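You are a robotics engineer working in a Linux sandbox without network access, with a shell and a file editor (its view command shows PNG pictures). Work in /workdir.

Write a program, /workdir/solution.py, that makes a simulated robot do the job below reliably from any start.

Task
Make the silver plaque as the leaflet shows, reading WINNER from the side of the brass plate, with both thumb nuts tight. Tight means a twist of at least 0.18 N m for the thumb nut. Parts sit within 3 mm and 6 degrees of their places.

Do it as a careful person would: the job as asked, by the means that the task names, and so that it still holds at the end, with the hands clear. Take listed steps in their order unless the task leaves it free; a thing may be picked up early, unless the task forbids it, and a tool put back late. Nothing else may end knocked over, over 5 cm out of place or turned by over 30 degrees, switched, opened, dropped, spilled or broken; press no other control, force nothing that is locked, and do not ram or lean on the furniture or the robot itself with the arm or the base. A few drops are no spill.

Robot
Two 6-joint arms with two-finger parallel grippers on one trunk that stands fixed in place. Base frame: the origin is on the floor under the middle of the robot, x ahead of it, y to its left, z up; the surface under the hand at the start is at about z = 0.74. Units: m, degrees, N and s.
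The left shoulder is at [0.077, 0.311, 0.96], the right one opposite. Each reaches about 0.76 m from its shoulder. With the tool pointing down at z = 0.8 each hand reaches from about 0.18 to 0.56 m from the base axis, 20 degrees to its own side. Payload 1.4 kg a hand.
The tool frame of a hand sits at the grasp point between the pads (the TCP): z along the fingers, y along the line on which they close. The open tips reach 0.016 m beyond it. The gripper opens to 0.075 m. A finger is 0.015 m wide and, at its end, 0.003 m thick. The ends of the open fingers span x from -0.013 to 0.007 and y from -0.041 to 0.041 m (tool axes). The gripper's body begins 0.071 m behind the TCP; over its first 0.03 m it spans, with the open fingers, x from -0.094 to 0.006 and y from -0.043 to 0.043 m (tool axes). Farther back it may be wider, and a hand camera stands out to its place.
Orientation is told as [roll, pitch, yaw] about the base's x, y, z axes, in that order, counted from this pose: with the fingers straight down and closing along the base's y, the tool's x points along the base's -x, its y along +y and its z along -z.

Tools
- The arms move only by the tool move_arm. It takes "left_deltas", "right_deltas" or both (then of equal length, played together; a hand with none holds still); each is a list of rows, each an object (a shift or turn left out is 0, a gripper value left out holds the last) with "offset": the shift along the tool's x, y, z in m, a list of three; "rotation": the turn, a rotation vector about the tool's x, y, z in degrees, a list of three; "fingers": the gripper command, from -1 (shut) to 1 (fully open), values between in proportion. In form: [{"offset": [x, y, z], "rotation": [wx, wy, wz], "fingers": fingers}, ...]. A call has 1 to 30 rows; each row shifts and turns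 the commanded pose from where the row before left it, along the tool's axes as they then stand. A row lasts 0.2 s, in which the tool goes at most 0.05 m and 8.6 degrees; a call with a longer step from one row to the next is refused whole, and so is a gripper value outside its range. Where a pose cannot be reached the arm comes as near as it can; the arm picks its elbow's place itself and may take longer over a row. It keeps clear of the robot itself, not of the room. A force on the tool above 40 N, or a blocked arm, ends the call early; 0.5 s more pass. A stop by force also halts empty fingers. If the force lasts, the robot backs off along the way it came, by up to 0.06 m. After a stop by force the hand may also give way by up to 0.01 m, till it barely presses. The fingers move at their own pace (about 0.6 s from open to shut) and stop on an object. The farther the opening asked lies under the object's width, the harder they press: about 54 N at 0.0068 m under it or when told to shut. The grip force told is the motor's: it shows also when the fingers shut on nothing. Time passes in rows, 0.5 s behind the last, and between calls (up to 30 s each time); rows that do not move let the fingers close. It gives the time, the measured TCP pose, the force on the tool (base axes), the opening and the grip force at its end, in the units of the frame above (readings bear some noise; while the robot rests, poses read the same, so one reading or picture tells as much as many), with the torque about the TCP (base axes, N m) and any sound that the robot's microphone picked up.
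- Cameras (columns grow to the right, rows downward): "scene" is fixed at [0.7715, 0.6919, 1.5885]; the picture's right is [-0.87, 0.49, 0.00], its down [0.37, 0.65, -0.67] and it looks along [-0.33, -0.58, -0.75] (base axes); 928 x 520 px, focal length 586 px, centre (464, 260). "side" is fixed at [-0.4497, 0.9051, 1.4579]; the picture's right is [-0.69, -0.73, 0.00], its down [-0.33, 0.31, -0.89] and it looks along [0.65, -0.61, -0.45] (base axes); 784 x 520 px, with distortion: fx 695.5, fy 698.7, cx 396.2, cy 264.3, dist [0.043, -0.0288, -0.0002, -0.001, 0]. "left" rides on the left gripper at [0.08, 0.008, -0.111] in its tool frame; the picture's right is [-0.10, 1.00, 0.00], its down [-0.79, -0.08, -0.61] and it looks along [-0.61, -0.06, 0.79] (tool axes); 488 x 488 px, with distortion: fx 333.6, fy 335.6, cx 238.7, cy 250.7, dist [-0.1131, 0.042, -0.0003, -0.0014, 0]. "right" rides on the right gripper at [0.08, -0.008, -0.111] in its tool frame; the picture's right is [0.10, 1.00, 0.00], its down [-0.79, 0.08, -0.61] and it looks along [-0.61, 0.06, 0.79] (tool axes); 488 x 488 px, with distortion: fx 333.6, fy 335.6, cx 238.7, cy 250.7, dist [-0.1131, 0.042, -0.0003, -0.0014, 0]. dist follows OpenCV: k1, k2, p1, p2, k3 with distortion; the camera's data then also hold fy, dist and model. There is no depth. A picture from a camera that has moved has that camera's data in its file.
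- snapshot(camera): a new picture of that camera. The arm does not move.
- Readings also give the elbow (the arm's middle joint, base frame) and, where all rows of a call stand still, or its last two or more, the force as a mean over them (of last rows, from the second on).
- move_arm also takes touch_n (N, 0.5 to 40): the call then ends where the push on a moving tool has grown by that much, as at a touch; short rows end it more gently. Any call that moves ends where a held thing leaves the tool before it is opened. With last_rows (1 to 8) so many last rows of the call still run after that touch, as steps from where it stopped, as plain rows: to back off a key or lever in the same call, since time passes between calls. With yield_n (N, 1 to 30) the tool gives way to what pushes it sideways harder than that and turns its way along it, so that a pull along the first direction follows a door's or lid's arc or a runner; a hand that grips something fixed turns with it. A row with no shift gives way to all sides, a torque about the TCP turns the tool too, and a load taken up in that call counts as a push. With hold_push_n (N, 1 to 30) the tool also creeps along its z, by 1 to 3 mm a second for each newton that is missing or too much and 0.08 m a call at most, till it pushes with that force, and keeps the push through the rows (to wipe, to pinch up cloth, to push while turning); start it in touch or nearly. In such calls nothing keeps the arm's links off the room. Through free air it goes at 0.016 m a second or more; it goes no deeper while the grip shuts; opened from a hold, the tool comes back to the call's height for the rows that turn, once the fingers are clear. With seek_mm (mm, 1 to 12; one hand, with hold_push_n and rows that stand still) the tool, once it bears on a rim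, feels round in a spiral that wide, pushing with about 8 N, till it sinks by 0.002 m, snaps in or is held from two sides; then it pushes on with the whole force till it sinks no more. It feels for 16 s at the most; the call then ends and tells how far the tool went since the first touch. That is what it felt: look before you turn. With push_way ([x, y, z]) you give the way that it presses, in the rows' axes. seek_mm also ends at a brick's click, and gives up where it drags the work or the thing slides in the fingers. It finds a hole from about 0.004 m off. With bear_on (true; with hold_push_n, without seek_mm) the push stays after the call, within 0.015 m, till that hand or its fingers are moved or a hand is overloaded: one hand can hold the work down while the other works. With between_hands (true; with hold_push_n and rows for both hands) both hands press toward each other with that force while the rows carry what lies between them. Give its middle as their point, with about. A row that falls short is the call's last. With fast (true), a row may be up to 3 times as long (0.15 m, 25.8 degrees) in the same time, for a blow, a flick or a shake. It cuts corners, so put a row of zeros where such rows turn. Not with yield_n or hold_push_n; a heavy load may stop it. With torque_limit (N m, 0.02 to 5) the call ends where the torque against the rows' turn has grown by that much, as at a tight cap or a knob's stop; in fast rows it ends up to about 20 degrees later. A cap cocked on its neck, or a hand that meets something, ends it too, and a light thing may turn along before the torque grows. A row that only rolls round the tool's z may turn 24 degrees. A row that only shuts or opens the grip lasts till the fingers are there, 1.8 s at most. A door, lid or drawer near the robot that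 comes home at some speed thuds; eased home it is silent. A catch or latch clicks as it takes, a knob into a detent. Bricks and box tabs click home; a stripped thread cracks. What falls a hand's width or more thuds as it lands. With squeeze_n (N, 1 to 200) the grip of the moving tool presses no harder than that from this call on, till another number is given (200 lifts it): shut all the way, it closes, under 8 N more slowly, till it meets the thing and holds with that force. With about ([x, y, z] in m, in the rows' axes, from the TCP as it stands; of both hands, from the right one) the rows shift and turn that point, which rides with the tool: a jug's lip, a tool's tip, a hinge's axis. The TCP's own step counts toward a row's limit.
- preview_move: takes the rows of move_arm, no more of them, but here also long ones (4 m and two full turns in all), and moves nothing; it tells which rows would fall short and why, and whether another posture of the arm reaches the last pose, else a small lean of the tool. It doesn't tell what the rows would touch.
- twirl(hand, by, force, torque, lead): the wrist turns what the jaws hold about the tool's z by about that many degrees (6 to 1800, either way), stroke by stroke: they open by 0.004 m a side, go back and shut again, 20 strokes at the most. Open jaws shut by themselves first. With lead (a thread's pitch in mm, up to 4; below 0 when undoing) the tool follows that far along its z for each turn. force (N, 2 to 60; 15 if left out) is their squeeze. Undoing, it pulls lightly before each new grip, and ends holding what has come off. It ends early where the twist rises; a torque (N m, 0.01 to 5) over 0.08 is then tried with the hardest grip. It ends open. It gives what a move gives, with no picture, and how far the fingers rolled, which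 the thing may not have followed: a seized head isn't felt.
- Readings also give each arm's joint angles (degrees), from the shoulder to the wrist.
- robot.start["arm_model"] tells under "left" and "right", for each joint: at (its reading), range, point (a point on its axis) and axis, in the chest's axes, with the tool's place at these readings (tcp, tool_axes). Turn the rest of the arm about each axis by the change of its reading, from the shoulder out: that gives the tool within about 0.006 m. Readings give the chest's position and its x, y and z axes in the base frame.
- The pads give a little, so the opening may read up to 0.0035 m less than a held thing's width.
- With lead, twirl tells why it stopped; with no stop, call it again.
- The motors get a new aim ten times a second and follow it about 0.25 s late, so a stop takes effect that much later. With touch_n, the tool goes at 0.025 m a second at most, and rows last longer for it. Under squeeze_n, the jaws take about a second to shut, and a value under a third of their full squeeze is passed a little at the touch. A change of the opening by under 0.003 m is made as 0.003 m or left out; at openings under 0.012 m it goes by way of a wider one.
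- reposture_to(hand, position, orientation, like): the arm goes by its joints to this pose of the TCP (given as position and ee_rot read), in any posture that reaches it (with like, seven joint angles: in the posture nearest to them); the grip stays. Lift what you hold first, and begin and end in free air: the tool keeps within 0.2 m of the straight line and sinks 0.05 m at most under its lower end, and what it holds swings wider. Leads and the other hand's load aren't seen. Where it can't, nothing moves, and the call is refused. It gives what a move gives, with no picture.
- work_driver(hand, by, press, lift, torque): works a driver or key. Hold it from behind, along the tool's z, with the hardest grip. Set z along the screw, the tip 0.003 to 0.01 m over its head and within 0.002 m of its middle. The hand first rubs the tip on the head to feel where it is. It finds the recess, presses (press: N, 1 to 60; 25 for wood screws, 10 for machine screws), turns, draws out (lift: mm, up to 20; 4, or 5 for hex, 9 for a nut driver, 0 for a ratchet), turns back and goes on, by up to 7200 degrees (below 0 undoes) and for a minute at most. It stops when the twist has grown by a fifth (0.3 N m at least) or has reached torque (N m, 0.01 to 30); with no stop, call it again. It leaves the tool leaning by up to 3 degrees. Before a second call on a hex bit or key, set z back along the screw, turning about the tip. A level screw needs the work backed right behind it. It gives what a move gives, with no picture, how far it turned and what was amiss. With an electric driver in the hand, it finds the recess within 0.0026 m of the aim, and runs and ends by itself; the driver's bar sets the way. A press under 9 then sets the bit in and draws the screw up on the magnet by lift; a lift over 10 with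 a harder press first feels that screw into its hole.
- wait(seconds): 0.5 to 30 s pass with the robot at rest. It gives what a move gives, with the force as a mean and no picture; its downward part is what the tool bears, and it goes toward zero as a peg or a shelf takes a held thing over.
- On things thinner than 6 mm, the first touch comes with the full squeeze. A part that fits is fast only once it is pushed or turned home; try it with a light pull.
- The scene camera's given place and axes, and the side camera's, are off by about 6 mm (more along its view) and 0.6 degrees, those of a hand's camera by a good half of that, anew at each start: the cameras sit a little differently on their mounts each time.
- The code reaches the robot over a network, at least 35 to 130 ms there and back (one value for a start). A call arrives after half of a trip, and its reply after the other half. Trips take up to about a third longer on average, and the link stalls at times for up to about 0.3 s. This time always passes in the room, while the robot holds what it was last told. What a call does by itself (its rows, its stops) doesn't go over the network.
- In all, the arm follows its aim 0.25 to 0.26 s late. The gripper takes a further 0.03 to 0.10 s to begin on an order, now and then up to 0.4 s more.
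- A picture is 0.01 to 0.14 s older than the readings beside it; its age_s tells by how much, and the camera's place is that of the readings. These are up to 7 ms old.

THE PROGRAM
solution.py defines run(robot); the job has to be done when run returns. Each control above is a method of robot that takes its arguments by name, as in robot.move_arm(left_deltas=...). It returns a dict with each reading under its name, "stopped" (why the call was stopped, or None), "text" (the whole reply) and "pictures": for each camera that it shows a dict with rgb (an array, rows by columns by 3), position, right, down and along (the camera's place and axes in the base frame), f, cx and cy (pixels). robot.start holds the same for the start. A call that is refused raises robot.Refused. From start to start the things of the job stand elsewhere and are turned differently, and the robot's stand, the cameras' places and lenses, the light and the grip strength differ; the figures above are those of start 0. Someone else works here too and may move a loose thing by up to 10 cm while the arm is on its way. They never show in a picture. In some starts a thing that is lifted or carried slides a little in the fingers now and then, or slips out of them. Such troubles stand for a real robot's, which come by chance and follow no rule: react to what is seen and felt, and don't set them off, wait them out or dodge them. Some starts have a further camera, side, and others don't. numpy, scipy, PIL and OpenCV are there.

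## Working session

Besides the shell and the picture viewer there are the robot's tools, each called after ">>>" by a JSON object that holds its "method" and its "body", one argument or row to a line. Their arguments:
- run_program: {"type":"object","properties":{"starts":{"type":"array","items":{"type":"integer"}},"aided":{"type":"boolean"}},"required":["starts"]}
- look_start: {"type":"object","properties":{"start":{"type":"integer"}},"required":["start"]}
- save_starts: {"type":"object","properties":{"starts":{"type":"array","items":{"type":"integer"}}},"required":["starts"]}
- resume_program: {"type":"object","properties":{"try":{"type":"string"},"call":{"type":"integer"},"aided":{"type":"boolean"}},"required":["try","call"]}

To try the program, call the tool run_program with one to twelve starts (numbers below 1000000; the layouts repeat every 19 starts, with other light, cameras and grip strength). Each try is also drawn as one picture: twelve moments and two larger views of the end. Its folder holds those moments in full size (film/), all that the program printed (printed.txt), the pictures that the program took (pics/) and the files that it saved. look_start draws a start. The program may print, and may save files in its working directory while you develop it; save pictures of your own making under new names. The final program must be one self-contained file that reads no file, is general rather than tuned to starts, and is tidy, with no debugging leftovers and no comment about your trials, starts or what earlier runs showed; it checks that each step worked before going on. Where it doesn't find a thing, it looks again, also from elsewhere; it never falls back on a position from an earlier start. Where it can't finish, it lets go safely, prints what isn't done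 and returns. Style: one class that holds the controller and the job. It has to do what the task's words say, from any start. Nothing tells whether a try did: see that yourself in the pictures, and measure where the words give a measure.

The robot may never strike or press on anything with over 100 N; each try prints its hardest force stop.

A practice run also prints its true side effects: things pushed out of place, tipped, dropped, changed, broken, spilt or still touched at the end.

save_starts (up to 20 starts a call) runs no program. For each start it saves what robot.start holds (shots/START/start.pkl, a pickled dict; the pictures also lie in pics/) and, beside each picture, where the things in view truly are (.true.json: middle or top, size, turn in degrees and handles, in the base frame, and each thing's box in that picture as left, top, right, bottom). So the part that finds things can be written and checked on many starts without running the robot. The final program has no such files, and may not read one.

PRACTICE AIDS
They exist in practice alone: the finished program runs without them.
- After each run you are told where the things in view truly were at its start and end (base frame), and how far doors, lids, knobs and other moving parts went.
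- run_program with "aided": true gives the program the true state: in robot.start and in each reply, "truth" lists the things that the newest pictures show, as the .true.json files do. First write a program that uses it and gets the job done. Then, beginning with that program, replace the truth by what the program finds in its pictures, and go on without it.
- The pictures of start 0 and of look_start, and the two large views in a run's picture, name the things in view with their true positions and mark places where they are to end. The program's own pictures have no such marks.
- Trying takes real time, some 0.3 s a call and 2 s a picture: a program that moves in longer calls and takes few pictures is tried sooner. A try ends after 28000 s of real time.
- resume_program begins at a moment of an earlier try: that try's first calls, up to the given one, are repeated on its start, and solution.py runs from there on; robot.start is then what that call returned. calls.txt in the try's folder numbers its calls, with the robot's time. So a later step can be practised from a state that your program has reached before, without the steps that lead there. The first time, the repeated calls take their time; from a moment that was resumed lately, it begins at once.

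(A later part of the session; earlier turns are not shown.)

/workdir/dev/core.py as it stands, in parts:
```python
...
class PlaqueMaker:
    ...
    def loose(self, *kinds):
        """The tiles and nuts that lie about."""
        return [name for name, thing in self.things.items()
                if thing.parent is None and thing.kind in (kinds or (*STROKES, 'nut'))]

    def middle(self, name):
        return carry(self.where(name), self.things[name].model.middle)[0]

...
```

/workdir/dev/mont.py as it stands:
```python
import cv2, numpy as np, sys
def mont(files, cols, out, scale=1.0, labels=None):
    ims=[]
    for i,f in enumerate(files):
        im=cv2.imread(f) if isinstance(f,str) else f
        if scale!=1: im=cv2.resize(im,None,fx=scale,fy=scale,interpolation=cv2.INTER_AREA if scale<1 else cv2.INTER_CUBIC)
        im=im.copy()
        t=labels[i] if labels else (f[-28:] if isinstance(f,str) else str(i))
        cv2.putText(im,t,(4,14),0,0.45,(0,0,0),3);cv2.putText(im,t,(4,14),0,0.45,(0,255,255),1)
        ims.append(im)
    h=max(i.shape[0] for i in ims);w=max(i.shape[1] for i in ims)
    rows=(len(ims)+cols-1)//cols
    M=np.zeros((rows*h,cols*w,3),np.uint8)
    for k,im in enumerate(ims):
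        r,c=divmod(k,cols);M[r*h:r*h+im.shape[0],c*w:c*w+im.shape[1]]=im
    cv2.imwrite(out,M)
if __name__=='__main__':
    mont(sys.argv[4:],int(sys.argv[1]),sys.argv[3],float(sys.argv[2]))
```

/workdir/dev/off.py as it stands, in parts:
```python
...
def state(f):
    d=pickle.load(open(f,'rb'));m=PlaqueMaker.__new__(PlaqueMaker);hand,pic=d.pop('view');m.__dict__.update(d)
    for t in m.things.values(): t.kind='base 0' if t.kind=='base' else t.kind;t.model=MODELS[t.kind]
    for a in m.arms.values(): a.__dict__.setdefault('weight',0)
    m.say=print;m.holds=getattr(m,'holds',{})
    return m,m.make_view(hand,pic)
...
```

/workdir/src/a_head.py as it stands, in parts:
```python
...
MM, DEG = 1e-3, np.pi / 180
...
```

```bash
cd /workdir; cat src/h_job.py
```

```text
    # ------------------------------------------------- the base and the strips

    def take_up(self, name, goal, handles):
        """Grips a long thing near both ends, so that it can be brought to a pose on the bench."""
        moves = [self.plan(name, [self.where('bench') @ goal], (), handles[-self.arms[hand].side], [hand])
                 for hand in HANDS]
        if None in moves or not self.grip(name, moves, 50):
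            return False
        self.burden, self.things[name].origin = name, self.things[name].local
        for move in moves:
            arm = self.arms[move.hand]
            arm.weight, arm.width, arm.release = self.things[name].model.weight / 2, move.width, move.release
            self.holds[move.hand] = self.relative(name, move.hand)[0] if name == 'base' else self.caught(name, move)
        return True

    def bearers(self, pose):
        """The tools' poses that give the thing in both hands this pose on the bench."""
        return {hand: self.where('bench') @ pose @ hold for hand, hold in self.holds.items()}

    def reckon(self, name):
        """Places the thing that both hands hold by where they are; False if one has lost it."""
        marks = np.eye(3) * 20 * MM
        own = np.vstack([carry(hold, marks) for hold in self.holds.values()])
        seen = np.vstack([carry(self.relative('bench', hand)[0], marks) for hand in self.holds])
        pose = np.eye(4)
        pose[:3, :3] = Rotation.align_vectors(seen - seen.mean(0), own - own.mean(0))[0].as_matrix()
        pose[:3, 3] = seen.mean(0) - pose[:3, :3] @ own.mean(0)
        self.attach(name, 'bench', spread(1, [1.5, 0.3, 0.3]), pose)
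        return all(self.gripping(hand, self.arms[hand].width) for hand in self.holds)

    def bear(self, name, pose, pace=6, **options):
        """Moves a thing with both hands to a pose on the bench."""
        done = self.glide(self.bearers(pose), pace, **options)
        return self.reckon(name) and done

    def heave(self, name, pose):
        """Bears a thing through the air, changing the weight that the hands allow for until it is truly there."""
        for _ in range(5):
            if not self.bear(name, pose):
                return False
            sags = {hand: (tool - self.where(hand))[2, 3] / MM for hand, tool in self.bearers(pose).items()}
            if max(map(abs, sags.values())) < 3.5:
                return True
            for hand, sag in sags.items():
                self.arms[hand].weight = np.clip(self.arms[hand].weight + 0.17 * sag, 0, 9)
        return max(sags.values()) < 6

    def ferry(self, name, goal, height):
        """Lifts the thing that both hands hold to that height, and carries it to above the goal."""
        start, end = level(self.things[name].local, height), level(goal, height)
        return all(self.heave(name, start @ step(gap(start, end) * share))
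                   for share in ((0, 0.5, 1) if name == 'base' else (0, 1)))

    def turn_back(self, name):
        """After a mishap, takes a strip back while a hand still has it, or lowers the base where it is."""
        thing = self.things[name]
        empty = [hand for hand in HANDS if not self.gripping(hand, self.arms[hand].width)]
        self.say('TURN BACK', name, empty)
        for hand in empty:
            self.arms[hand].weight = 0
            self.fingers({hand: self.arms[hand].release})
        if name == 'base':
            way = [level(thing.local, 30)]
        else:
            way = [level(thing.local, 72), level(thing.origin, 72), thing.origin] * (len(empty) < 2)
        for pose in way:
            self.bear(name, pose)

    def set_down(self, name):
        """Lowers the thing that both hands hold till it rests, and lets go; tells whether it is then seen."""
        load = np.mean([arm.weight for arm in self.arms.values()])
        self.glide({hand: self.where(hand) for hand in HANDS}, press=np.array([0.4, 0.9]) * load + 0.3)
        self.reckon(name)
        self.loosen(name, spread([1, 1, 1.5], [0.5, 0.3, 0.3]))
        self.holds = {}
        self.let_go({hand: self.arms[hand].release for hand in HANDS})
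        return all([self.look(hand).get(name) for hand in HANDS]) or self.relocate(name)

    def move_to(self, name, goal, height):
        """One try at carrying a long thing, at that height, to a pose on the bench."""
        nuts = self.fitted('nut') if name == 'base' else []
        if not self.take_up(name, goal, NUT_HANDLES if nuts else self.things[name].model.handles):
            self.relocate(name)
            return False
        for hand, hold in self.holds.items() if nuts else ():
            stud = shift(-self.arms[hand].side * STUD)
            self.holds[hand] = stud @ turn('z', -2) @ inv(stud) @ hold
        if not (self.ferry(name, goal, height) and self.bear(name, shift(z=1.5) @ goal, 4)):
            self.turn_back(name)
        seen = self.set_down(name)
        self.say('moved', name, gap(goal, self.things[name].local) / spread(1, 1))
        if not seen or (np.abs(gap(goal, self.things[name].local)) > spread([12, 9, 4], 3)).any():
            return False
        self.lay_flat(name, goal[2, 3] / MM)
        return True

    def berth(self):
        """The base's place on the rest: as far from the strips as both hands can still fit them."""
        for far in range(FAR, FAR - 13, -4):
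            poses = self.where('bench') @ np.array([shift(0, far, z) for z in (34, 72)])
            costs = [self.reach_costs(poses, MODELS['backing'].handles[end])[k].sum(0) for k, end in enumerate(ENDS)]
            if all(np.isfinite(cost).any() for cost in costs):
                break
        return shift(0, far, 34)

    def holes(self, name):
        """Where a strip's holes are from the feet of their studs (mm), left and right."""
        ends = np.array([(-STUD, 0, 0), (STUD, 0, 0)])
        return carry(self.relative('base', name)[0], ends * MM) / MM - ends

    def over_studs(self, holes):
        """The pose on the bench of a strip whose holes are there."""
        holes = np.broadcast_to(holes, (2, 3))
        _, swing, slope = (holes[1] - holes[0]) / (2 * STUD) / DEG
        return self.things['base'].local @ shift(*holes.mean(0)) @ turn('z', swing) @ turn('y', -slope)

    def watch(self, name):
        """Looks at a held thing, which may have slid in the fingers and nudged the base; False if it is not seen."""
        self.loosen(name, spread(0.3, [0.15, 0.4, 0.15]))
        self.loosen('base', spread([0.4, 0.4, 0], [0, 0, 0.1]))
        seen = any([self.look(hand).get(name) for hand in self.holds or [self.root(name)]])
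        self.holds = {hand: self.relative(name, hand)[0] for hand in self.holds}
        seen or self.say('unseen in hand', name)
        return seen

    def thread(self, name, height):
        """Tries a held strip on the studs until both holes have dropped on, and lowers it."""
        for count in range(16):
            if not self.watch(name):
                return False
            holes = self.holes(name)
            self.say('holes', holes.ravel())
            low, off = holes[:, 2] < 26, np.linalg.norm(holes[:, :2], axis=1) > 10
            on = low & ~off
            if on.all() and holes[:, 2].max() < 23.5:
                return self.bear(name, self.over_studs([0, 0, height + 1]), 4)
            if (low & off).any():
                holes[~on, 2] = 36
                self.bear(name, self.over_studs(holes))
            aims = np.c_[self.random.normal(0, min(count / 3, 2.5), (2, 2)) * ~on[:, None], [20 - 3 * on.all()] * 2]
            done = self.sink(self.bearers(self.over_studs(aims)), dict(zip(HANDS, 14 * ~on)))
            if not (self.reckon(name) and done):
                return False
        return False

    def fit_strip(self, name):
        """One try at putting a strip over the studs; once there, it counts as a part of the base."""
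        count = STRIPS.index(name)
        base = self.things['base']
        goal = base.local @ shift(z=count * STRIP)

        def seated():
            return (np.abs(self.holes(name) - [0, 0, count * STRIP]) < [6, 6, 3]).all()

        if not seated():
            if not self.take_up(name, goal, self.things[name].model.handles):
                self.relocate(name)
                return False
            if not (self.ferry(name, goal, base.local[2, 3] / MM + 38) and self.thread(name, count * STRIP)):
                self.turn_back(name)
            seen = self.set_down(name)
            self.say('seated', self.holes(name).ravel())
            if not (seen and seated()):
                return False
        self.forget(name)
        base.kind = f'base {count + 1}'
        base.model = MODELS[base.kind]
        return True

    # ----------------------------------------------------- the nuts and tiles

    def fitted(self, *kinds):
        return [name for name, thing in self.things.items() if thing.parent == 'base' and thing.kind in kinds]

    def occupant(self, x):
        """The part that is fitted at that place along the base, if any."""
        return next((name for name in self.fitted('nut', *STROKES) if abs(self.things[name].local[0, 3] / MM - x) < 15),
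                    None)

    def fetch(self, name, goals):
        """Brings a small part to hover over one of the goals on the base; gives the last move, or None."""
        for _ in range(6):
            self.square_up(name)
            move = self.plan(name, self.where('base') @ goals)
            if move is None or move.cost > REGRASP + 2:
                spots = self.free_spots(name)
                move = self.plan(name, self.where('base') @ goals, self.where('bench') @ spots)
            self.say('fetch', name, self.middle(name) / MM, 'tilt %.0f' % tilt_of(self.where(name)), move and (move.hand, bool(move.final), round(float(move.cost), 1), move.opening))
            if move is None:
                self.drag(name)
            if move is None or not self.take(name, move):
                return None
            parent, move.goal = ('base', goals[move.place]) if move.final else ('bench', spots[move.place - len(goals)])
            if not self.convey(name, self.where(parent) @ move.goal):
                return None
            self.watch(name)
            if move.final:
                return move
            if not (self.bring(name, self.where('bench') @ shift(z=0.5) @ move.goal, 4, press=0.5)
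                    and self.leave(name, None, move.release, spread([2, 2, 0.7], [2, 2, 4]))):
                return None
        return None

    def square_up(self, name):
        """A nut looks alike all round: turns its frame so that its y lies level."""
        thing = self.things[name]
        if thing.kind == 'nut':
            up = self.where(name)[2, :3]
            self.attach(name, None, spread(2, 3), thing.local @ turn('z', np.arctan2(-up[1], -up[0]) / DEG))

    def recover(self, name):
        """After a failed try, puts the part back if it is still held, forgets it, and looks for it afresh."""
        hand, thing = self.root(name), self.things[name]
        self.say('RECOVER', name, hand, hand and self.arms[hand].opening)
        if hand and self.arms[hand].opening > 12:
            self.arms[hand].width = self.arms[hand].opening
            if self.bring(name, shift(z=HOVER) @ self.where(name)) and self.convey(name, thing.origin):
                self.bring(name, shift(z=0.5) @ thing.origin, 4, press=0.5)
        place = np.r_[self.middle(name)[:2], TABLE + 0.025]
        self.forget(name)
        if hand:
            self.let_go({hand: self.arms[hand].release})
        others = len(self.loose(thing.kind))
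        for distance in (0.22, 0.17, 0.28):
            if len(self.loose(thing.kind)) <= others:
                self.inspect(place, distance)

    def fit_part(self, kind, x, fit):
        """One try at finding a part and fitting it at that place along the base."""
        if not self.occupant(x):
            name = self.find(kind, (self.where('base') @ shift(x))[:3, 3])
            if name and not fit(name, x):
                self.recover(name)
        return bool(self.occupant(x))

    def fit_nut(self, hand, x):
        """One try at having a tight nut on the stud at x."""
        return self.fit_part('nut', x, self.place_nut) and self.screw(self.occupant(x), hand)

    def place_nut(self, name, x):
        """Sets a nut on the stud at x, where it drops to the start of the thread."""
        move = self.fetch(name, np.array([shift(x, 0, 2 * STRIP) @ turn('z', yaw) for yaw in range(0, 360, 30)]))
        for _ in range(16 * bool(move)):
            if not (self.sink(self.holder(name, self.where('base') @ shift(z=5) @ move.goal), {move.hand: 13})
                    and self.gripping(move.hand, move.width)):
                return False
            self.watch(name)
            miss = gap(move.goal, self.relative('base', name)[0])[:3] / MM
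            self.say('nut', miss)
            if miss[2] < 10.3 and np.hypot(*miss[:2]) < 3:
                self.attach(name, 'base', spread([0.3, 0.3, 1], [0.5, 0.5, 0]), shift(z=miss[2]) @ move.goal)
                self.let_go({move.hand: 46})
                return True
            if miss[2] < 10.3:
                self.bring(name, shift(z=18 - miss[2]) @ self.where(name))
        return False

    def stroke(self, name, hand):
        """The longest clockwise sweep round a nut that the arm can make, from flats to flats, as poses on the nut."""
        poses = np.array([shift(z=NUT_GRIP - 1) @ grip_pose(-yaw, 0) for yaw in np.arange(0, 720, 7.5)])
        costs = self.postures(hand, self.where(name) @ poses[::4])[1]
        best = max(np.split(np.arange(len(costs)), np.flatnonzero(costs > 1.9)), key=len)[1:9]
        return poses[4 * best[0]:4 * best[-1] + 1]

    def see_nut(self, name, hand):
        """Looks at a nut on its stud, by which the base may have been dragged a little."""
        self.loosen('base', spread([2, 2, 0], [0, 0, 0.6]))
        self.loosen(name, spread([0.05, 0.05, 0.7], [0.2, 0.2, 0]))
        return self.look(hand).get(name) and tilt_of(self.things[name].local) < 12

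    def screw(self, name, hand):
        """Runs a nut down its stud in strokes and tightens it; forgets the nut if it is not there."""
        poses = self.stroke(name, hand)
        self.park(HANDS[hand == 'left'])
        self.anchor(hand, self.arms[hand].aim)
        self.travel({hand: shift(z=HOVER) @ self.where(name) @ poses[0]}, {hand: 52})
        if not (self.see_nut(name, hand) or self.see_nut(name, hand)):
            self.relocate('base')
            if not self.confirm(name):
                self.recover(name)
            return False
        self.glide({hand: self.where(name) @ poses[0]})
        free, tight = True, False
        for _ in range(28):
            height = self.things[name].local[2, 3] / MM - 2 * STRIP
            self.settle({hand: self.where(name) @ poses[0]}, 2)
            tight = not free and height < 3 and self.tighten(name, hand)
            if tight:
                break
            self.fingers({hand: 0}, squeeze_n=30)
            nut = self.where(name)
            free = self.sweep({hand: nut @ poses[self.nearest(hand, nut @ poses) + 1:]}, press=1, torque_limit=0.2)
            here = self.nearest(hand, nut @ poses)
            arm = self.arms[hand]; note = ((arm.aim - arm.q)[5] / DEG, self.state[f'{hand}_torque'][2] * 10, *gap(nut @ poses[here], self.where(hand))[:3] / MM, arm.opening)
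            self.fingers({hand: 52}, squeeze_n=200)
            self.sweep({hand: nut @ poses[np.linspace(here, 0, 2 + here // 3).round().astype(int)[1:]]}, fast=True)
            seen = self.see_nut(name, hand) or self.see_nut(name, hand)
            self.say('stroke', here, len(poses), np.array(note), seen, 'nut', gap(np.eye(4), self.things[name].local)[:3] / MM, 'base', (gap(np.eye(4), self.things['base'].local) / spread(1, 1))[[0, 1, 5]])
            if not seen:
                break
            free = free and self.things[name].local[2, 3] / MM - 2 * STRIP < height - 0.15
        self.let_go({hand: 52})
        return tight

    def nearest(self, hand, poses):
        """Which of the poses is turned most like the tool."""
        return np.argmin([np.linalg.norm(gap(self.where(hand), pose)[3:]) for pose in poses])

    def tighten(self, name, hand):
        """Twists a nut on in small steps with the hardest grip; True once it resists enough."""
        self.anchor(hand, self.arms[hand].aim)
        self.fingers({hand: 0}, squeeze_n=200)
        nut, hold, angle, twists = self.where(name), self.relative(name, hand)[0], 0, [0]
        while twists[-1] < TWIST and angle < 80:
            angle += 1.5 if twists[-1] > 0.15 else 3
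            if not (self.gripping(hand, 27) and self.sweep({hand: [nut @ turn('z', -angle) @ hold]}, press=1)):
                break
            twists.append(self.state[f'{hand}_torque'][2])
            arm = self.arms[hand]; self.say('   twist %.2f' % twists[-1], 'wind %.1f turned %.1f' % ((arm.q - arm.aim)[5] / DEG, gap(nut @ hold, self.where(hand))[5] / DEG), self.state[f'{hand}_contact_force'], round(arm.opening, 1), self.state[f'{hand}_finger_force'])
        return max(twists) > 0.8 * TWIST

    def place_tile(self, name, x):
        """Dips a tile's lowest corner into the window at x, slides it into the window's corner, and rights it there."""
        yaws = (0, 180) if self.things[name].kind in ('I', 'N', 'star') else (0,)
        move = self.fetch(name, np.array([shift(x, 0, STRIP) @ turn('z', yaw) for yaw in yaws]))
        if move is None:
            return False
        hand, side = move.hand, -self.arms[move.hand].side

        def dipped(inset, height, lean=7):
            pose = shift(x + side * (13 - inset), inset - 15, 2 * STRIP + height) @ turn('y', side * lean) \
                @ turn('x', lean) @ shift(-13 * side, 15) @ turn('z', yaws[move.place])
            return self.holder(name, self.where('base') @ pose)

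        def miss():
            return gap(move.goal, self.relative('base', name)[0]) / spread(1, 1)

        for _ in range(10):
            if not (self.land(dipped(3.5, -4), {hand: 11})
                    and self.sweep({hand: [dipped(*row[:3])[hand] for row in SLIDE]}, press=SLIDE[:, 3])
                    and self.gripping(hand, move.width)):
                return False
            self.watch(name)
            self.say('tile', miss())
            if miss()[2] < 4.5 and np.abs(miss()[:2]).max() < 4:
                break
            self.bring(name, shift(z=6) @ self.where(name))
        else:
            return False
        seen = self.leave(name, 'base', move.release, spread([0.7, 0.7, 2], [3, 3, 1])) or self.confirm(name)
        self.say('tile in', seen, miss())
        if seen and (np.abs(miss()) < [2.5, 2.5, 2.5, 4.5, 4.5, 4.5]).all():
            self.attach(name, 'base', spread([0.3, 0.3, 0.2], [0.3, 0.3, 0.7]), move.goal)
        else:
            self.attach(name, None, spread(1, 2))
        return seen

    # ---------------------------------------------------------------- the job

    def review(self):
        """Looks the plaque over, and gives up the tiles that are not seen in their windows; True if all are."""
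        unseen = set(self.fitted(*STROKES))
        for x in (-70, 70, 0, -110, 110):
            if any(abs(self.things[name].local[0, 3] / MM - x) < 80 for name in unseen):
                view = self.inspect((self.where('base') @ shift(x, 0, 25))[:3, 3], 0.2)
                unseen -= {name for name in unseen if view and view.sights.get(name)
                           and abs(self.things[name].local[2, 3] / MM - STRIP) < 2.5}
        self.say('review', unseen)
        for name in unseen:
            self.recover(name)
        return not unseen

    def steps(self):
        """The job as (what it does, one try at it), in the leaflet's order."""
        tiles = [(f'fitting {kind} in window {window + 1}',
                  partial(self.fit_part, kind, (window - 3.5) * PITCH, self.place_tile))
                 for window, kind in TILES.items()]
        return [
            ('finding the work', self.calibrate),
            ('finding the small parts', self.survey),
            ('moving the backing aside',
             lambda: self.move_to('backing', self.things['window'].local @ shift(0, -4, STRIP), 36)),
            ('lifting the base onto the rest', lambda: self.move_to('base', self.berth(), 50)),
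            *((f'fitting the {name} strip', partial(self.fit_strip, name)) for name in STRIPS),
            ('bringing the base forward', partial(self.move_to, 'base', shift(0, NEAR, 34), 50)),
            *((f'tightening the {hand} nut', partial(self.fit_nut, hand, end * STUD))
              for end, hand in zip(ENDS, HANDS)),
            *tiles,
            ('checking the tiles', lambda: all(action() for _, action in tiles) and self.review()),
            ('putting the plaque back in its place', partial(self.move_to, 'base', shift(0, HOME, 24), 50)),
            ('seeing all tiles in their windows', lambda: self.review() and len(self.fitted(*STROKES)) == len(TILES))]

    def empty_hands(self):
        """Puts down whatever is still held."""
        if self.holds:
            self.turn_back(self.burden)
            self.set_down(self.burden)
        for hand in HANDS:
            for name in self.held(hand):
                self.recover(name)
            if self.state[f'{hand}_finger_force'] > 5:
                self.let_go({hand: 52})

    def attempt(self, action):
        """Runs one try at a step; a fault in it counts as a failed try, and leaves the hands empty."""
        try:
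            return action()
        except Exception as fault:
            print(f'A try broke off: {fault!r}')
            self.say('RECOVER fault', __import__('traceback').format_exc())
            with suppress(Exception):
                self.empty_hands()
            return False

    def make(self):
        """Does the job, clears the hands, and tells what is left undone.

        Up to the nuts, each step needs the one before it; the later ones are tried in any case.
        """
        undone = []
        for title, action in self.steps():
            blocked = undone and len(self.fitted('nut')) < 2
            if blocked or not any(self.attempt(action) for _ in range(TRIES)):
                undone.append(title)
            self.check(title + ' NOT' * (title in undone))
        self.attempt(lambda: self.park(*HANDS))
        print('Not done: ' + '; '.join(undone) if undone else 'The plaque is finished.')


def run(robot):
    PlaqueMaker(robot).make()
```

```bash
cd /workdir; cat tmp/t35.py; echo ------; cat dev/world.py; echo ------; cat dev/off.py; echo -----; cat dev/ed.py; echo ----; cat dev/build.sh; echo ---; cat dev/h.py | head -150
```

```text
import sys;sys.path.insert(0,'dev')
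from world import *
def shake(m,seed):
    r=np.random.default_rng(seed)
    for h in HANDS:
        e=m.errors[m.arms[h].slots].reshape(5,6);e[0]=r.normal(size=6)*1.5*DEG;e[3]=r.normal(size=6)*spread(6,.5);m.arms[h].tool=None
def chain(m,name,goals):
    out=[]
    for _ in range(6):
        m.square_up(name)
        move=m.plan(name,m.where('base')@goals)
        if move is None or move.cost>REGRASP+2:
            spots=m.free_spots(name);move=m.plan(name,m.where('base')@goals,m.where('bench')@spots)
        if move is None: return out+[None]
        out.append(round(float(move.cost)))
        if move.final:
            m.attach(name,'base',spread(.3,.3),goals[move.place]);return out
        m.attach(name,None,spread(1,1),m.where('bench')@spots[move.place-len(goals)])
    return out+[None]
def job(s,seed):
    m=world(s);m.say=lambda *a:0
    if seed: shake(m,seed*100+s)
    for n in STRIPS: m.forget(n)
    b=m.things['base'];b.kind='base 2';b.model=MODELS['base 2'];b.local=shift(0,NEAR,34)
    res=[]
    for kind,x in [('nut',-STUD),('nut',STUD)]+[(k,(w-3.5)*PITCH) for w,k in TILES.items()]:
        name=m.find(kind,(m.where('base')@shift(x))[:3,3])
        goals=np.array([shift(x,0,16)@turn('z',y) for y in range(0,360,30)]) if kind=='nut' else np.array([shift(x,0,8)@turn('z',y) for y in ((0,180) if kind in('I','N','star') else (0,))])
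        t=time.time();c=chain(m,name,goals)
        if None in c: m.forget(name)
        if None in c or len(c)>2 or c[0]>12: res.append(f'{kind}{c}{time.time()-t:.0f}s')
    return res
if __name__=='__main__':
    from multiprocessing import Pool
    cases=[(s,seed) for s in (eval(sys.argv[1])) for seed in eval(sys.argv[2])]
    with Pool(2) as p:
        for c,r in zip(cases,p.starmap(job,cases)):
            if r: print(c,*r,flush=True)
------
from off import *
L=pickle.load(open('/workdir/tmp/layouts.pkl','rb'))
def world(s):
    R=SimpleNamespace(start=pickle.load(open(f'/workdir/shots/{s}/start.pkl','rb')))
    m=PlaqueMaker(R);bench(m,*L[s][0])
    for k,t in enumerate(L[s][1]):
        n=t['name']
        kind='nut' if 'nut' in n else 'star' if 'star' in n else n.split()[1].upper() if 'letter' in n else None
        if not kind: continue
        T=turn('z',t.get('yaw') or 0)@turn('y',t.get('tilt') or 0)
        if kind!='nut' and 0<(t.get('tilt') or 0)<45: T=turn('x',np.sign(t['centre'][1])*-t['tilt'])@turn('z',t['yaw'])
        T[:3,3]=np.array(t['centre'])-T[:3,:3]@[0,0,.011 if kind=='nut' else .010]
        m.add(f'{kind} {k}',kind,None,T,spread(1,1))
    return m
------
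"""offline replay helpers"""
import sys,pickle,time,json,glob; sys.path.insert(0,'/workdir/dev')
from core import *
from mont import mont
np.set_printoptions(precision=2,suppress=True,linewidth=190)
def loadpic(f):
    p=json.load(open(f[:-4]+'.json'));p['rgb']=cv2.imread(f)[:,:,::-1].copy();return p
def frames(run):
    L=pickle.load(open(f'/workdir/runs/{run}/log.pkl','rb'));out=[]
    files=[f for f in sorted(glob.glob(f'/workdir/runs/{run}/pics/*.png')) if '/000_' not in f]
    S=[l for l in L if l['kind']=='snapshot']
    for l,f in zip(S,files):
        h=l['kw']['camera']
        if h in HANDS: out.append((h,l['state'],l['cmd'][h],l.get('pic') or loadpic(f)))
    return out
def setstate(m,h,state,cmd):
    m.state=state;T=np.eye(4);T[:3,3]=cmd[0];T[:3,:3]=cmd[1]
    m.arms[h].aim=m.solve(lambda a:m.nominal(h,a),T,m.read_joints(h))[0];m.take_readings(h);m.fade_slack(h)
def draw(im,r,col=(0,255,0),k=1):
    if r is None: return
    for u,e,f in zip(r.targets,r.misses,r.found): cv2.circle(im,tuple(np.round((u+.5)*k-.5).astype(int)),1,col if f and abs(e)<1 else (255,0,255),-1)
def bench(m,xb,yc):
    m.add('bench','camera',None,shift((xb-.157)*1e3,yc*1e3,749)@turn('z',-90),spread([3,3,.1],[.02,.02,.3]))
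    for n,y,z,s in(('rest',0,0,1),('mat',0,0,1),('leaflet',0,0,1),('window',-45,12,1),('backing',43,12,1),('base',172,24,1)):
        m.add(n,'base 0' if n=='base' else n,'bench',shift(0,y,z),spread([2,2,.2],[.1,.03,.5]))
def state(f):
    d=pickle.load(open(f,'rb'));m=PlaqueMaker.__new__(PlaqueMaker);hand,pic=d.pop('view');m.__dict__.update(d)
    for t in m.things.values(): t.kind='base 0' if t.kind=='base' else t.kind;t.model=MODELS[t.kind]
    for a in m.arms.values(): a.__dict__.setdefault('weight',0)
    m.say=print;m.holds=getattr(m,'holds',{})
    return m,m.make_view(hand,pic)
def ck(f):
    d=pickle.load(open(f,'rb'));m=PlaqueMaker.__new__(PlaqueMaker);m.__dict__.update(d)
    for t in m.things.values(): t.model=MODELS[t.kind]
    m.say=print
    return m
-----
def sub(p,*pairs):
    s=open(p).read()
    for a,b in pairs:
        assert a in s,(p,a)
        s=s.replace(a,b)
    open(p,'w').write(s)
def between(p,a,b,new):
    s=open(p).read();i=s.index(a);j=s.index(b,i+1) if b else len(s)
    open(p,'w').write(s[:i]+new+s[j:])
----
cd /workdir/src; cat [a-z]_*.py > ../dev/core.py
---
"""dev harness: logging, watchdog, checkpoints"""
import re,sys,os,pickle,time,faulthandler,traceback
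sys.path.insert(0,'/workdir/dev')
from core import *
np.set_printoptions(precision=1,suppress=True,linewidth=190)
class Spy:
    def __init__(s,robot): s.r=robot; s.start=robot.start; s.Refused=robot.Refused; s.n=0; s.log=[]; s.truth={}; s.m=None
    def __getattr__(s,name):
        def f(**kw):
            s.n+=1;r=getattr(s.r,name)(**kw)
            for t in r.get('truth') or []: s.truth[t['name']+str(np.round(t.get('centre',[0]),1))]=t
            s.last_truth=r.get('truth')
            s.log.append(dict(n=s.n,kind=name,kw=kw,r={k:v for k,v in r.items() if k not in('pictures',)},aim={h:a.aim.copy() for h,a in s.m.arms.items()}))
            if r.get('stopped'): ('torque grew' in r['stopped'] or print(s.n,name,'STOPPED',r['stopped'][:90]),s.m.say('STOPPED',r['stopped']))
            for l in r['text'].split('\n'):
                if re.search('sound|heard|crack|thud|click',l): s.m.say('SOUND',l);print(s.n,'SOUND',l[:90])
            return r
        return f
class Dev(PlaqueMaker):
    def __init__(s,robot,limit=1500,resume=None):
        faulthandler.dump_traceback_later(limit,exit=True,file=open('watchdog.txt','w'))
        s.t0=time.time();spy=Spy(robot);spy.m=s;os.makedirs('dbg',exist_ok=True)
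        if resume:
            d=pickle.load(open(resume,'rb'));spy.n=d.pop('calls');s.__dict__.update(d);s.robot=spy;s.t0=time.time()
            for t in s.things.values(): t.model=MODELS[t.kind]
            for n,t in s.things.items():
                if len(t.model.edges) and t.kind!='jaws' and t.parent!='base': s.loosen(n,spread([1.5,1.5,.2],[.1,.05,.3]))
            for a in s.arms.values(): a.__dict__.setdefault('weight',0);a.__dict__.setdefault('centre',np.zeros(3))
        else: super().__init__(spy)
    def say(s,*a):
        with open('say.txt','a') as f: print(f'[{s.robot.n} t={s.state["time"]:.0f} r={time.time()-s.t0:.0f}]',*a,file=f)
        if str(a[0]).split()[0] in('RECOVER','TURN','END','LEFT','relocate'): print(f'[{s.robot.n} t={s.state["time"]:.0f} r={time.time()-s.t0:.0f}]',*a,flush=True)
    def dump(s):
        d={k:v for k,v in s.__dict__.items() if k not in('robot','last','marks','things')};d['calls']=s.robot.n
        d['things']={n:SimpleNamespace(**{k:v for k,v in t.__dict__.items() if k!='model'}) for n,t in s.things.items()}
        return d
    def check(s,tag): pickle.dump(s.dump(),open(f'ck_{s.robot.n}.pkl','wb'));s.say('CHECKPOINT',tag)
    def snapshot(s,hand):
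        v=super().snapshot(hand);v.n=s.robot.n
        d=s.dump();d['cov']=np.float64(d['cov']);d['view']=(hand,dict(rgb=v.rgb.astype(np.uint8),f=v.lens[0,0],fy=v.lens[1,1],cx=v.lens[0,2],cy=v.lens[1,2],dist=v.dist))
        d['state']={k:x for k,x in d['state'].items() if k!='pictures'}
        pickle.dump(d,open(f'dbg/{v.n:04d}.pkl','wb'))
        return v
    def track(s,view,name,doubt=None):
        ok=super().track(view,name,doubt)
        if hasattr(view,'n') and s.last is not None: view.__dict__.setdefault('marks',{})[name]=(ok,s.last)
        return ok
    def study(s,view,*a,**k):
        out=super().study(view,*a,**k);s.paint(view);return out
    def paint(s,view):
        im=view.rgb.astype(np.uint8)[...,::-1].copy()
        for n,(ok,r) in getattr(view,'marks',{}).items():
            for u,e,f in zip(r.targets,r.misses,r.found):
                x,y=np.clip(np.round(u).astype(int),0,486);im[y:y+2,x:x+2]=(0,255,0) if f and abs(e)<1 and ok else (255,0,255)
            if 'jaws' not in n: cv2.putText(im,f'{n} {r.share:.2f}/{r.strain:.0f}',tuple(np.clip(np.round(r.targets.mean(0)).astype(int)+[-25,-14],10,440).tolist()),0,.38,(0,255,255) if ok else (0,0,255),1)
        cv2.imwrite(f'dbg/{view.n:04d}.jpg',im)
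    def sweep(s,ways,*a,**k):
        ok=super().sweep(ways,*a,**k);targets={h:w[-1] for h,w in ways.items()}
        if getattr(s,'loud',0):
            for h,T in targets.items():
                W=s.where(h);g=gap(T,W);s.say('glide',h[0],'err',(W[:3,3]-T[:3,3])/MM,g[3:]/DEG,'F',s.state[h+'_contact_force'],'w',round(s.arms[h].opening,1),s.state[h+'_finger_force'],'wt %.1f'%s.arms[h].weight)
        return ok
    def settle(s,T,tol):
        n=s.robot.n;e=super().settle(T,tol);open('settle.txt','a').write(f'{s.robot.n} {s.robot.n-n} {[gap(s.where(h),T[h])[:3]/MM for h in T]}\n');return e
    def finish(s):
        pickle.dump(s.robot.log,open('log.pkl','wb'));s.say('END')
    def report(s):
        for n,t in s.things.items():
            if hasattr(t.model,'middle'):
                T=s.where(n);print('  ',n,t.parent,s.middle(n)/MM,'yaw %.0f tilt %.0f'%(np.degrees(np.arctan2(T[1,0],T[0,0])),tilt_of(T)))

def measure(m):
    """dev only: bring the plaque back onto the rest and measure the twist at which each nut comes loose"""
    if len(m.fitted('nut'))<2 or not m.move_to('base',shift(0,NEAR,34),50): return
    for end,hand in zip(ENDS,HANDS):
        name=m.occupant(end*STUD);poses=m.stroke(name,hand);pose=poses[16];arm=m.arms[hand]
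        m.park(HANDS[hand=='left']);m.anchor(hand,arm.aim)
        m.travel({hand:shift(z=HOVER)@m.where(name)@pose},{hand:52});m.see_nut(name,hand)
        m.glide({hand:m.where(name)@pose});m.settle({hand:m.where(name)@pose},1.5)
        m.fingers({hand:0},squeeze_n=200);m.anchor(hand,arm.q)
        nut,hold=m.where(name),m.relative(name,hand)[0];out=[]
        for k in range(1,41):
            m.sweep({hand:[nut@turn('z',1.5*k)@hold]},press=1)
            out.append('%d/%.1f'%(-100*m.state[f'{hand}_torque'][2],arm.opening-25))
        m.say('MEASURE',hand,' '.join(out))
        m.let_go({hand:52})
```

```bash
cd /workdir; cat runs/025_start6/say.txt | tail -40 | cut -c1-220; ls tmp/*.py | tail -30; cat tmp/t34.py
```

```text
[31 t=64 r=58] ['N 1', 'E 2', 'R 3', 'W 4', 'L 5', 'nut 6', 'I 7', 'star 8', 'T 9', 'N 10', 'star 11', 'nut 12']
[106 t=212 r=163] END
tmp/t13.py
tmp/t2.py
tmp/t20.py
tmp/t21.py
tmp/t22.py
tmp/t23.py
tmp/t24.py
tmp/t25.py
tmp/t26.py
tmp/t27.py
tmp/t28.py
tmp/t3.py
tmp/t30.py
tmp/t31.py
tmp/t32.py
tmp/t33.py
tmp/t34.py
tmp/t35.py
tmp/t36.py
tmp/t37.py
tmp/t38.py
tmp/t39.py
tmp/t4.py
tmp/t40.py
tmp/t5.py
tmp/t6.py
tmp/t7.py
tmp/t8.py
tmp/t9.py
tmp/z.py
import sys;sys.path.insert(0,'dev')
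from world import *
def spare(m,hand,pose):
    arm=m.arms[hand];shape=arm.shape
    offset,_,_,foot,_=m.errors[arm.slots].reshape(5,6)
    P=inv(step(np.r_[shape.foot,0,0,0])@step(foot))@pose
    w=(P@shape.wrist)[:3];b=np.arctan2(w[1],w[0]);ah=P[0,:3]*np.cos(b)+P[1,:3]*np.sin(b)
    pitch=np.arctan2(ah[2],P[2,2])%(2*np.pi)
    out=np.hypot(*w[:2])-shape.shoulder-shape.link*np.sin(pitch);up=w[2]-shape.link*np.cos(pitch)
    return (shape.upper+shape.fore-np.hypot(out,up))/MM
if __name__=='__main__':
  for m,name in ((ck('runs/023_start103/ck_512.pkl'),'E 5'),(world(8),None)):
    name=name or m.loose('E')[0]
    print(m.middle(name)/MM,m.errors[m.arms['left'].slots].reshape(5,6)[3]/spread(1,1),np.degrees(np.arctan2(*m.where(name)[1::-1,0])),m.arms['left'].shape)
    for yaw in (-5,25):
      print(yaw,*['%d:%4.0f'%(t,spare(m,'left',shift(*(m.middle(name)/MM+[0,0,3]))@grip_pose(yaw,t))) for t in (40,45,50,55,60)])
  for s in range(19):
    m=world(s);row=[]
    for name in m.loose():
        if m.things[name].kind in 'TL': continue
        best=-999
        for h in HANDS:
            d=m.middle(name)[:2]-m.arms[h].shape.foot[:2]
            best=max(best,spare(m,h,shift(*(m.middle(name)/MM+[0,0,3]))@grip_pose(np.degrees(np.arctan2(d[1],d[0])),40)))
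        if best<45: row.append('%s %.0f (%.0f,%.0f)'%(m.things[name].kind,best,*m.middle(name)[:2]/MM))
    print(s,*row,sep='  ')
```

```bash
cd /workdir; cut -c1-200 runs/025_start6/printed.txt | tail -60
```

```text
l 30 60:59.0@30.1 F0 40:39.4@29.9 F1 25:21.5@29.4 F1 13:12.8@29.8 F1 3:6.9@29.7 F4 -7:6.0@30.6 F7 model 6.7
l 50 60:54.1@48.9 F2 40:37.4@49.3 F2 25:23.9@49.9 F1 13:13.2@50.4 F2 3:9.2@51.8 F3 -7:7.5@53.5 F4 model -2.1
l 55 60:60.9@54.9 F0 40:35.8@54.6 F3 25:24.0@55.0 F2 13:12.5@55.0 F2 3:7.0@55.0 F7 -7:6.4@54.9 F14 model -4.1
l 60 60:56.1@59.6 F2 40:36.1@59.5 F0 25:23.5@59.7 F0 13:20.7@59.7 F12 3:19.6@59.6 F18 model -3.3
l 68 60:57.7@67.9 F1 40:44.1@67.7 F7 25:41.0@67.0 F18 model -3.3
r 30 60:60.6@29.8 F1 40:39.8@29.8 F1 25:24.9@30.0 F2 13:13.1@29.9 F1 3:7.3@30.5 F4 -7:5.8@30.9 F6 model 6.5
r 50 60:58.5@49.5 F2 40:37.9@49.4 F1 25:24.3@49.7 F2 13:14.7@50.1 F1 3:9.2@51.1 F2 -7:9.0@53.2 F3 model -3.0
r 55 60:60.8@55.1 F1 40:38.0@54.9 F1 25:25.2@54.7 F2 13:13.0@54.7 F2 3:9.3@55.8 F4 -7:8.7@55.7 F10 model -4.0
r 60 60:59.0@60.0 F2 40:36.0@59.1 F1 25:25.2@60.0 F2 13:22.0@60.1 F11 3:20.5@59.7 F18 model -3.8
r 68 60:58.8@67.6 F1 40:43.6@67.5 F9 25:42.8@67.4 F23 model -2.2
[106 t=212 r=163] END
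```

```bash
cd /workdir; python - <<'E'
import pickle
L=pickle.load(open('tmp/layouts.pkl','rb'))
for s in (6,8,3,14,17):
    print(s,L[s][0],[(t['name'][-7:],[round(x*1e3) for x in t['centre']],t.get('yaw'),t.get('tilt')) for t in L[s][1] if any(k in t['name'] for k in('nut','star','letter'))])
E
ls runs/025_start6; ls tmp/*025* tmp/cam* 2>/dev/null
```

```text
6 [0.572, -0.035] [('ar tile', [510, -285, 759], -90.0, 0), (' w tile', [370, 215, 759], 0.0, 0), (' i tile', [325, -311, 759], 170.0, 0), (' n tile', [343, 317, 759], 163.0, 0), (' n tile', [427, -282, 759], -11.0, 0), (' e tile', [319, 206, 759], 59.0, 0), (' r tile', [405, 333, 756], 129.0, 24), ('ar tile', [374, -393, 759], -178.0, 0), ('umb nut', [645, 298, 760], 63.0, 0), ('umb nut', [656, -355, 760], -1.0, 0), (' t tile', [370, -285, 759], -180.0, 0), (' l tile', [440, 215, 759], -90.0, 0)]
8 [0.672, 0.015] [('ar tile', [744, -245, 759], -58.0, 0), (' w tile', [470, 265, 759], 0.0, 0), (' i tile', [429, -287, 759], -65.0, 0), (' n tile', [505, 350, 759], -167.0, 0), (' n tile', [517, -215, 759], -176.0, 0), (' e tile', [759, 266, 759], 117.0, 0), (' r tile', [559, 322, 759], 58.0, 0), ('ar tile', [544, -332, 759], 115.0, 0), ('umb nut', [684, 390, 752], 173.0, 65), ('umb nut', [491, -337, 760], 86.0, 0), (' t tile', [470, -235, 759], -180.0, 0), (' l tile', [540, 265, 759], -90.0, 0)]
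3 [0.622, 0.115] [('ar tile', [627, -112, 759], -108.0, 0), (' w tile', [420, 365, 759], 0.0, 0), (' i tile', [391, -212, 759], -13.0, 0), (' n tile', [371, 353, 759], 99.0, 0), (' n tile', [498, -150, 759], -146.0, 0), (' e tile', [390, 445, 759], -41.0, 0), (' r tile', [520, 415, 759], 123.0, 0), ('ar tile', [718, -197, 759], 48.0, 0), ('umb nut', [672, 376, 760], -164.0, 0), ('umb nut', [505, -224, 760], 63.0, 0), (' l tile', [490, 365, 759], -90.0, 0)]
14 [0.622, 0.065] [('ar tile', [548, -161, 759], -170.0, 0), (' w tile', [420, 315, 759], 0.0, 0), (' i tile', [366, -215, 759], 86.0, 0), (' n tile', [594, 409, 759], 46.0, 0), (' n tile', [717, -194, 759], 121.0, 0), (' e tile', [605, 353, 759], -43.0, 0), (' r tile', [423, 424, 759], -22.0, 0), ('ar tile', [379, -280, 759], 160.0, 0), ('umb nut', [728, 387, 760], -31.0, 0), ('umb nut', [461, -276, 760], -97.0, 0), (' l tile', [490, 315, 759], -90.0, 0), (' t tile', [420, -185, 759], 180.0, 0)]
17 [0.572, 0.115] [('ar tile', [510, -135, 759], -90.0, 0), (' w tile', [370, 365, 759], 0.0, 0), (' i tile', [362, -186, 759], 120.0, 0), (' n tile', [428, 498, 753], -107.0, 90), (' n tile', [625, -123, 759], 12.0, 0), (' e tile', [482, 482, 757], 123.0, 28), (' r tile', [621, 356, 759], -102.0, 0), ('ar tile', [540, -229, 759], 124.0, 0), ('umb nut', [662, 487, 752], 51.0, 65), ('umb nut', [413, -210, 760], -55.0, 0), (' l tile', [440, 365, 759], -90.0, 0)]
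calls.txt
dbg
film
film.png
log.pkl
pics
printed.txt
say.txt
solution.py
watchdog.txt
```

```bash
cd /workdir; cat runs/025_start6/solution.py 2>/dev/null | head -50; ls runs/025_start6/film | head -20
```

```text
import sys; sys.path.insert(0,'/workdir/dev')
from h import *
def run(robot):
    m=Dev(robot,1500)
    m.calibrate();m.survey();r=np.random.default_rng(0)
    for hand in HANDS:
      m.park(HANDS[hand=='left']);side=m.arms[hand].side
      for tilt in (30,50,55,60,68):
        best=(np.inf,None)
        for k in range(400):
            T=m.where('bench')@shift(-side*r.uniform(230,330),r.uniform(150,330),0)@turn('z',90+r.uniform(-15,15))@grip_pose(0,tilt)
            c=m.postures(hand,np.array([shift(z=70)@T,T]))[1].sum()
            if c<best[0] and m.clearance(hand,[T],30,['mat'])[0]>12: best=c,T
        T=best[1]
        if T is None: continue
        m.travel({hand:shift(z=75)@T},{hand:30})
        out=[]
        for z in (60,40,25,13,3,-7):
            m.glide({hand:shift(z=z)@T},4)
            W=m.where(hand);P=W@shift(-3,0,11);t=180-tilt_of(W)
            out.append('%d:%.1f@%.1f F%.0f'%(z,P[2,3]/MM-749,t,m.state[hand+'_contact_force'][2]))
            if P[2,3]/MM-749-z>14: break
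        print(hand[0],tilt,*out,'model',round(float(m.clearance(hand,[W],30)[0])+8,1))
        m.glide({hand:shift(z=75)@T})
    m.park(*HANDS);m.finish()
00_0s.png
01_14s.png
02_41s.png
03_55s.png
04_73s.png
05_86s.png
06_105s.png
07_119s.png
08_142s.png
09_159s.png
10_191s.png
11_212s.png
```

```bash
cd /workdir; python - <<'E'
import sys;sys.path.insert(0,'dev')
from off import *
fs=sorted(glob.glob('runs/025_start6/dbg/*.pkl'));m,v=state(fs[-1])
print({n:(m.middle(n)/MM).round() .tolist() for n in m.loose('nut')})
L=pickle.load(open('runs/025_start6/log.pkl','rb'))
for l in L:
    if 31<l['n']<72 and l['kind']=='move_arm': print(l['n'],np.round(np.array(l['r']['left_position'])*1e3),np.round(l['r']['left_ee_rot']),len(l['kw'].get('left_deltas',[])),end=' | ' if l['n']%2 else '\n')
E
```

```text
{'nut 6': [631.0, 319.0, 763.0], 'nut 12': [688.0, -331.0, 763.0]}
32 [286. 457. 949.] [ 1. -1. -1.] 0
33 [563. 255. 839.] [ -1. -33.  -2.] 13 | 34 [562. 253. 822.] [ -1. -33.  -2.] 6
35 [561. 253. 802.] [ -1. -32.  -2.] 6 | 36 [559. 255. 784.] [ -1. -32.  -1.] 5
37 [562. 252. 776.] [ -1. -32.  -2.] 4 | 38 [560. 253. 770.] [ -1. -32.  -2.] 4
39 [564. 253. 769.] [ -1. -33.  -2.] 5 | 40 [562. 255. 837.] [ -1. -32.  -2.] 13
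41 [592. 272. 835.] [ -3. -52.  -0.] 8 | 42 [590. 275. 817.] [ -2. -52.  -0.] 5
43 [590. 271. 800.] [ -3. -52.  -0.] 5 | 44 [593. 271. 787.] [ -3. -52.  -1.] 5
45 [595. 272. 776.] [ -3. -53.  -1.] 4 | 46 [600. 274. 772.] [ -3. -54.  -0.] 4
47 [604. 272. 770.] [ -3. -56.  -0.] 6 | 48 [594. 274. 837.] [ -3. -52.  -0.] 13
49 [603. 252. 833.] [ -4. -57.  -1.] 4 | 50 [606. 250. 824.] [ -4. -58.  -1.] 4
51 [602. 250. 799.] [ -4. -57.  -2.] 7 | 52 [605. 251. 787.] [ -4. -58.  -1.] 4
53 [606. 252. 775.] [ -4. -58.  -1.] 4 | 54 [605. 251. 770.] [ -3. -58.  -2.] 4
55 [606. 252. 769.] [ -4. -58.  -1.] 5 | 56 [605. 252. 838.] [ -4. -58.  -1.] 13
57 [601. 257. 834.] [ -5. -62.   2.] 4 | 58 [603. 259. 819.] [ -5. -62.   2.] 5
59 [601. 257. 799.] [ -5. -62.   2.] 6 | 60 [603. 258. 786.] [ -5. -62.   2.] 5
61 [603. 258. 783.] [ -5. -62.   2.] 4 | 62 [603. 258. 782.] [ -5. -62.   2.] 6
63 [604. 258. 837.] [ -5. -62.   2.] 11 | 64 [658. 238. 831.] [ -8. -70.   5.] 10
65 [660. 235. 821.] [ -8. -71.   4.] 4 | 66 [660. 238. 807.] [ -8. -70.   6.] 6
67 [660. 237. 804.] [ -8. -70.   5.] 6 | 68 [658. 239. 833.] [ -8. -70.   5.] 7
69 [289. 458. 953.] [ 2. -1. -1.] 19 | 70 [290. 458. 953.] [ 2. -1. -1.] 0
71 [290. 458. 953.] [ 2. -1. -1.] 0 | 
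```

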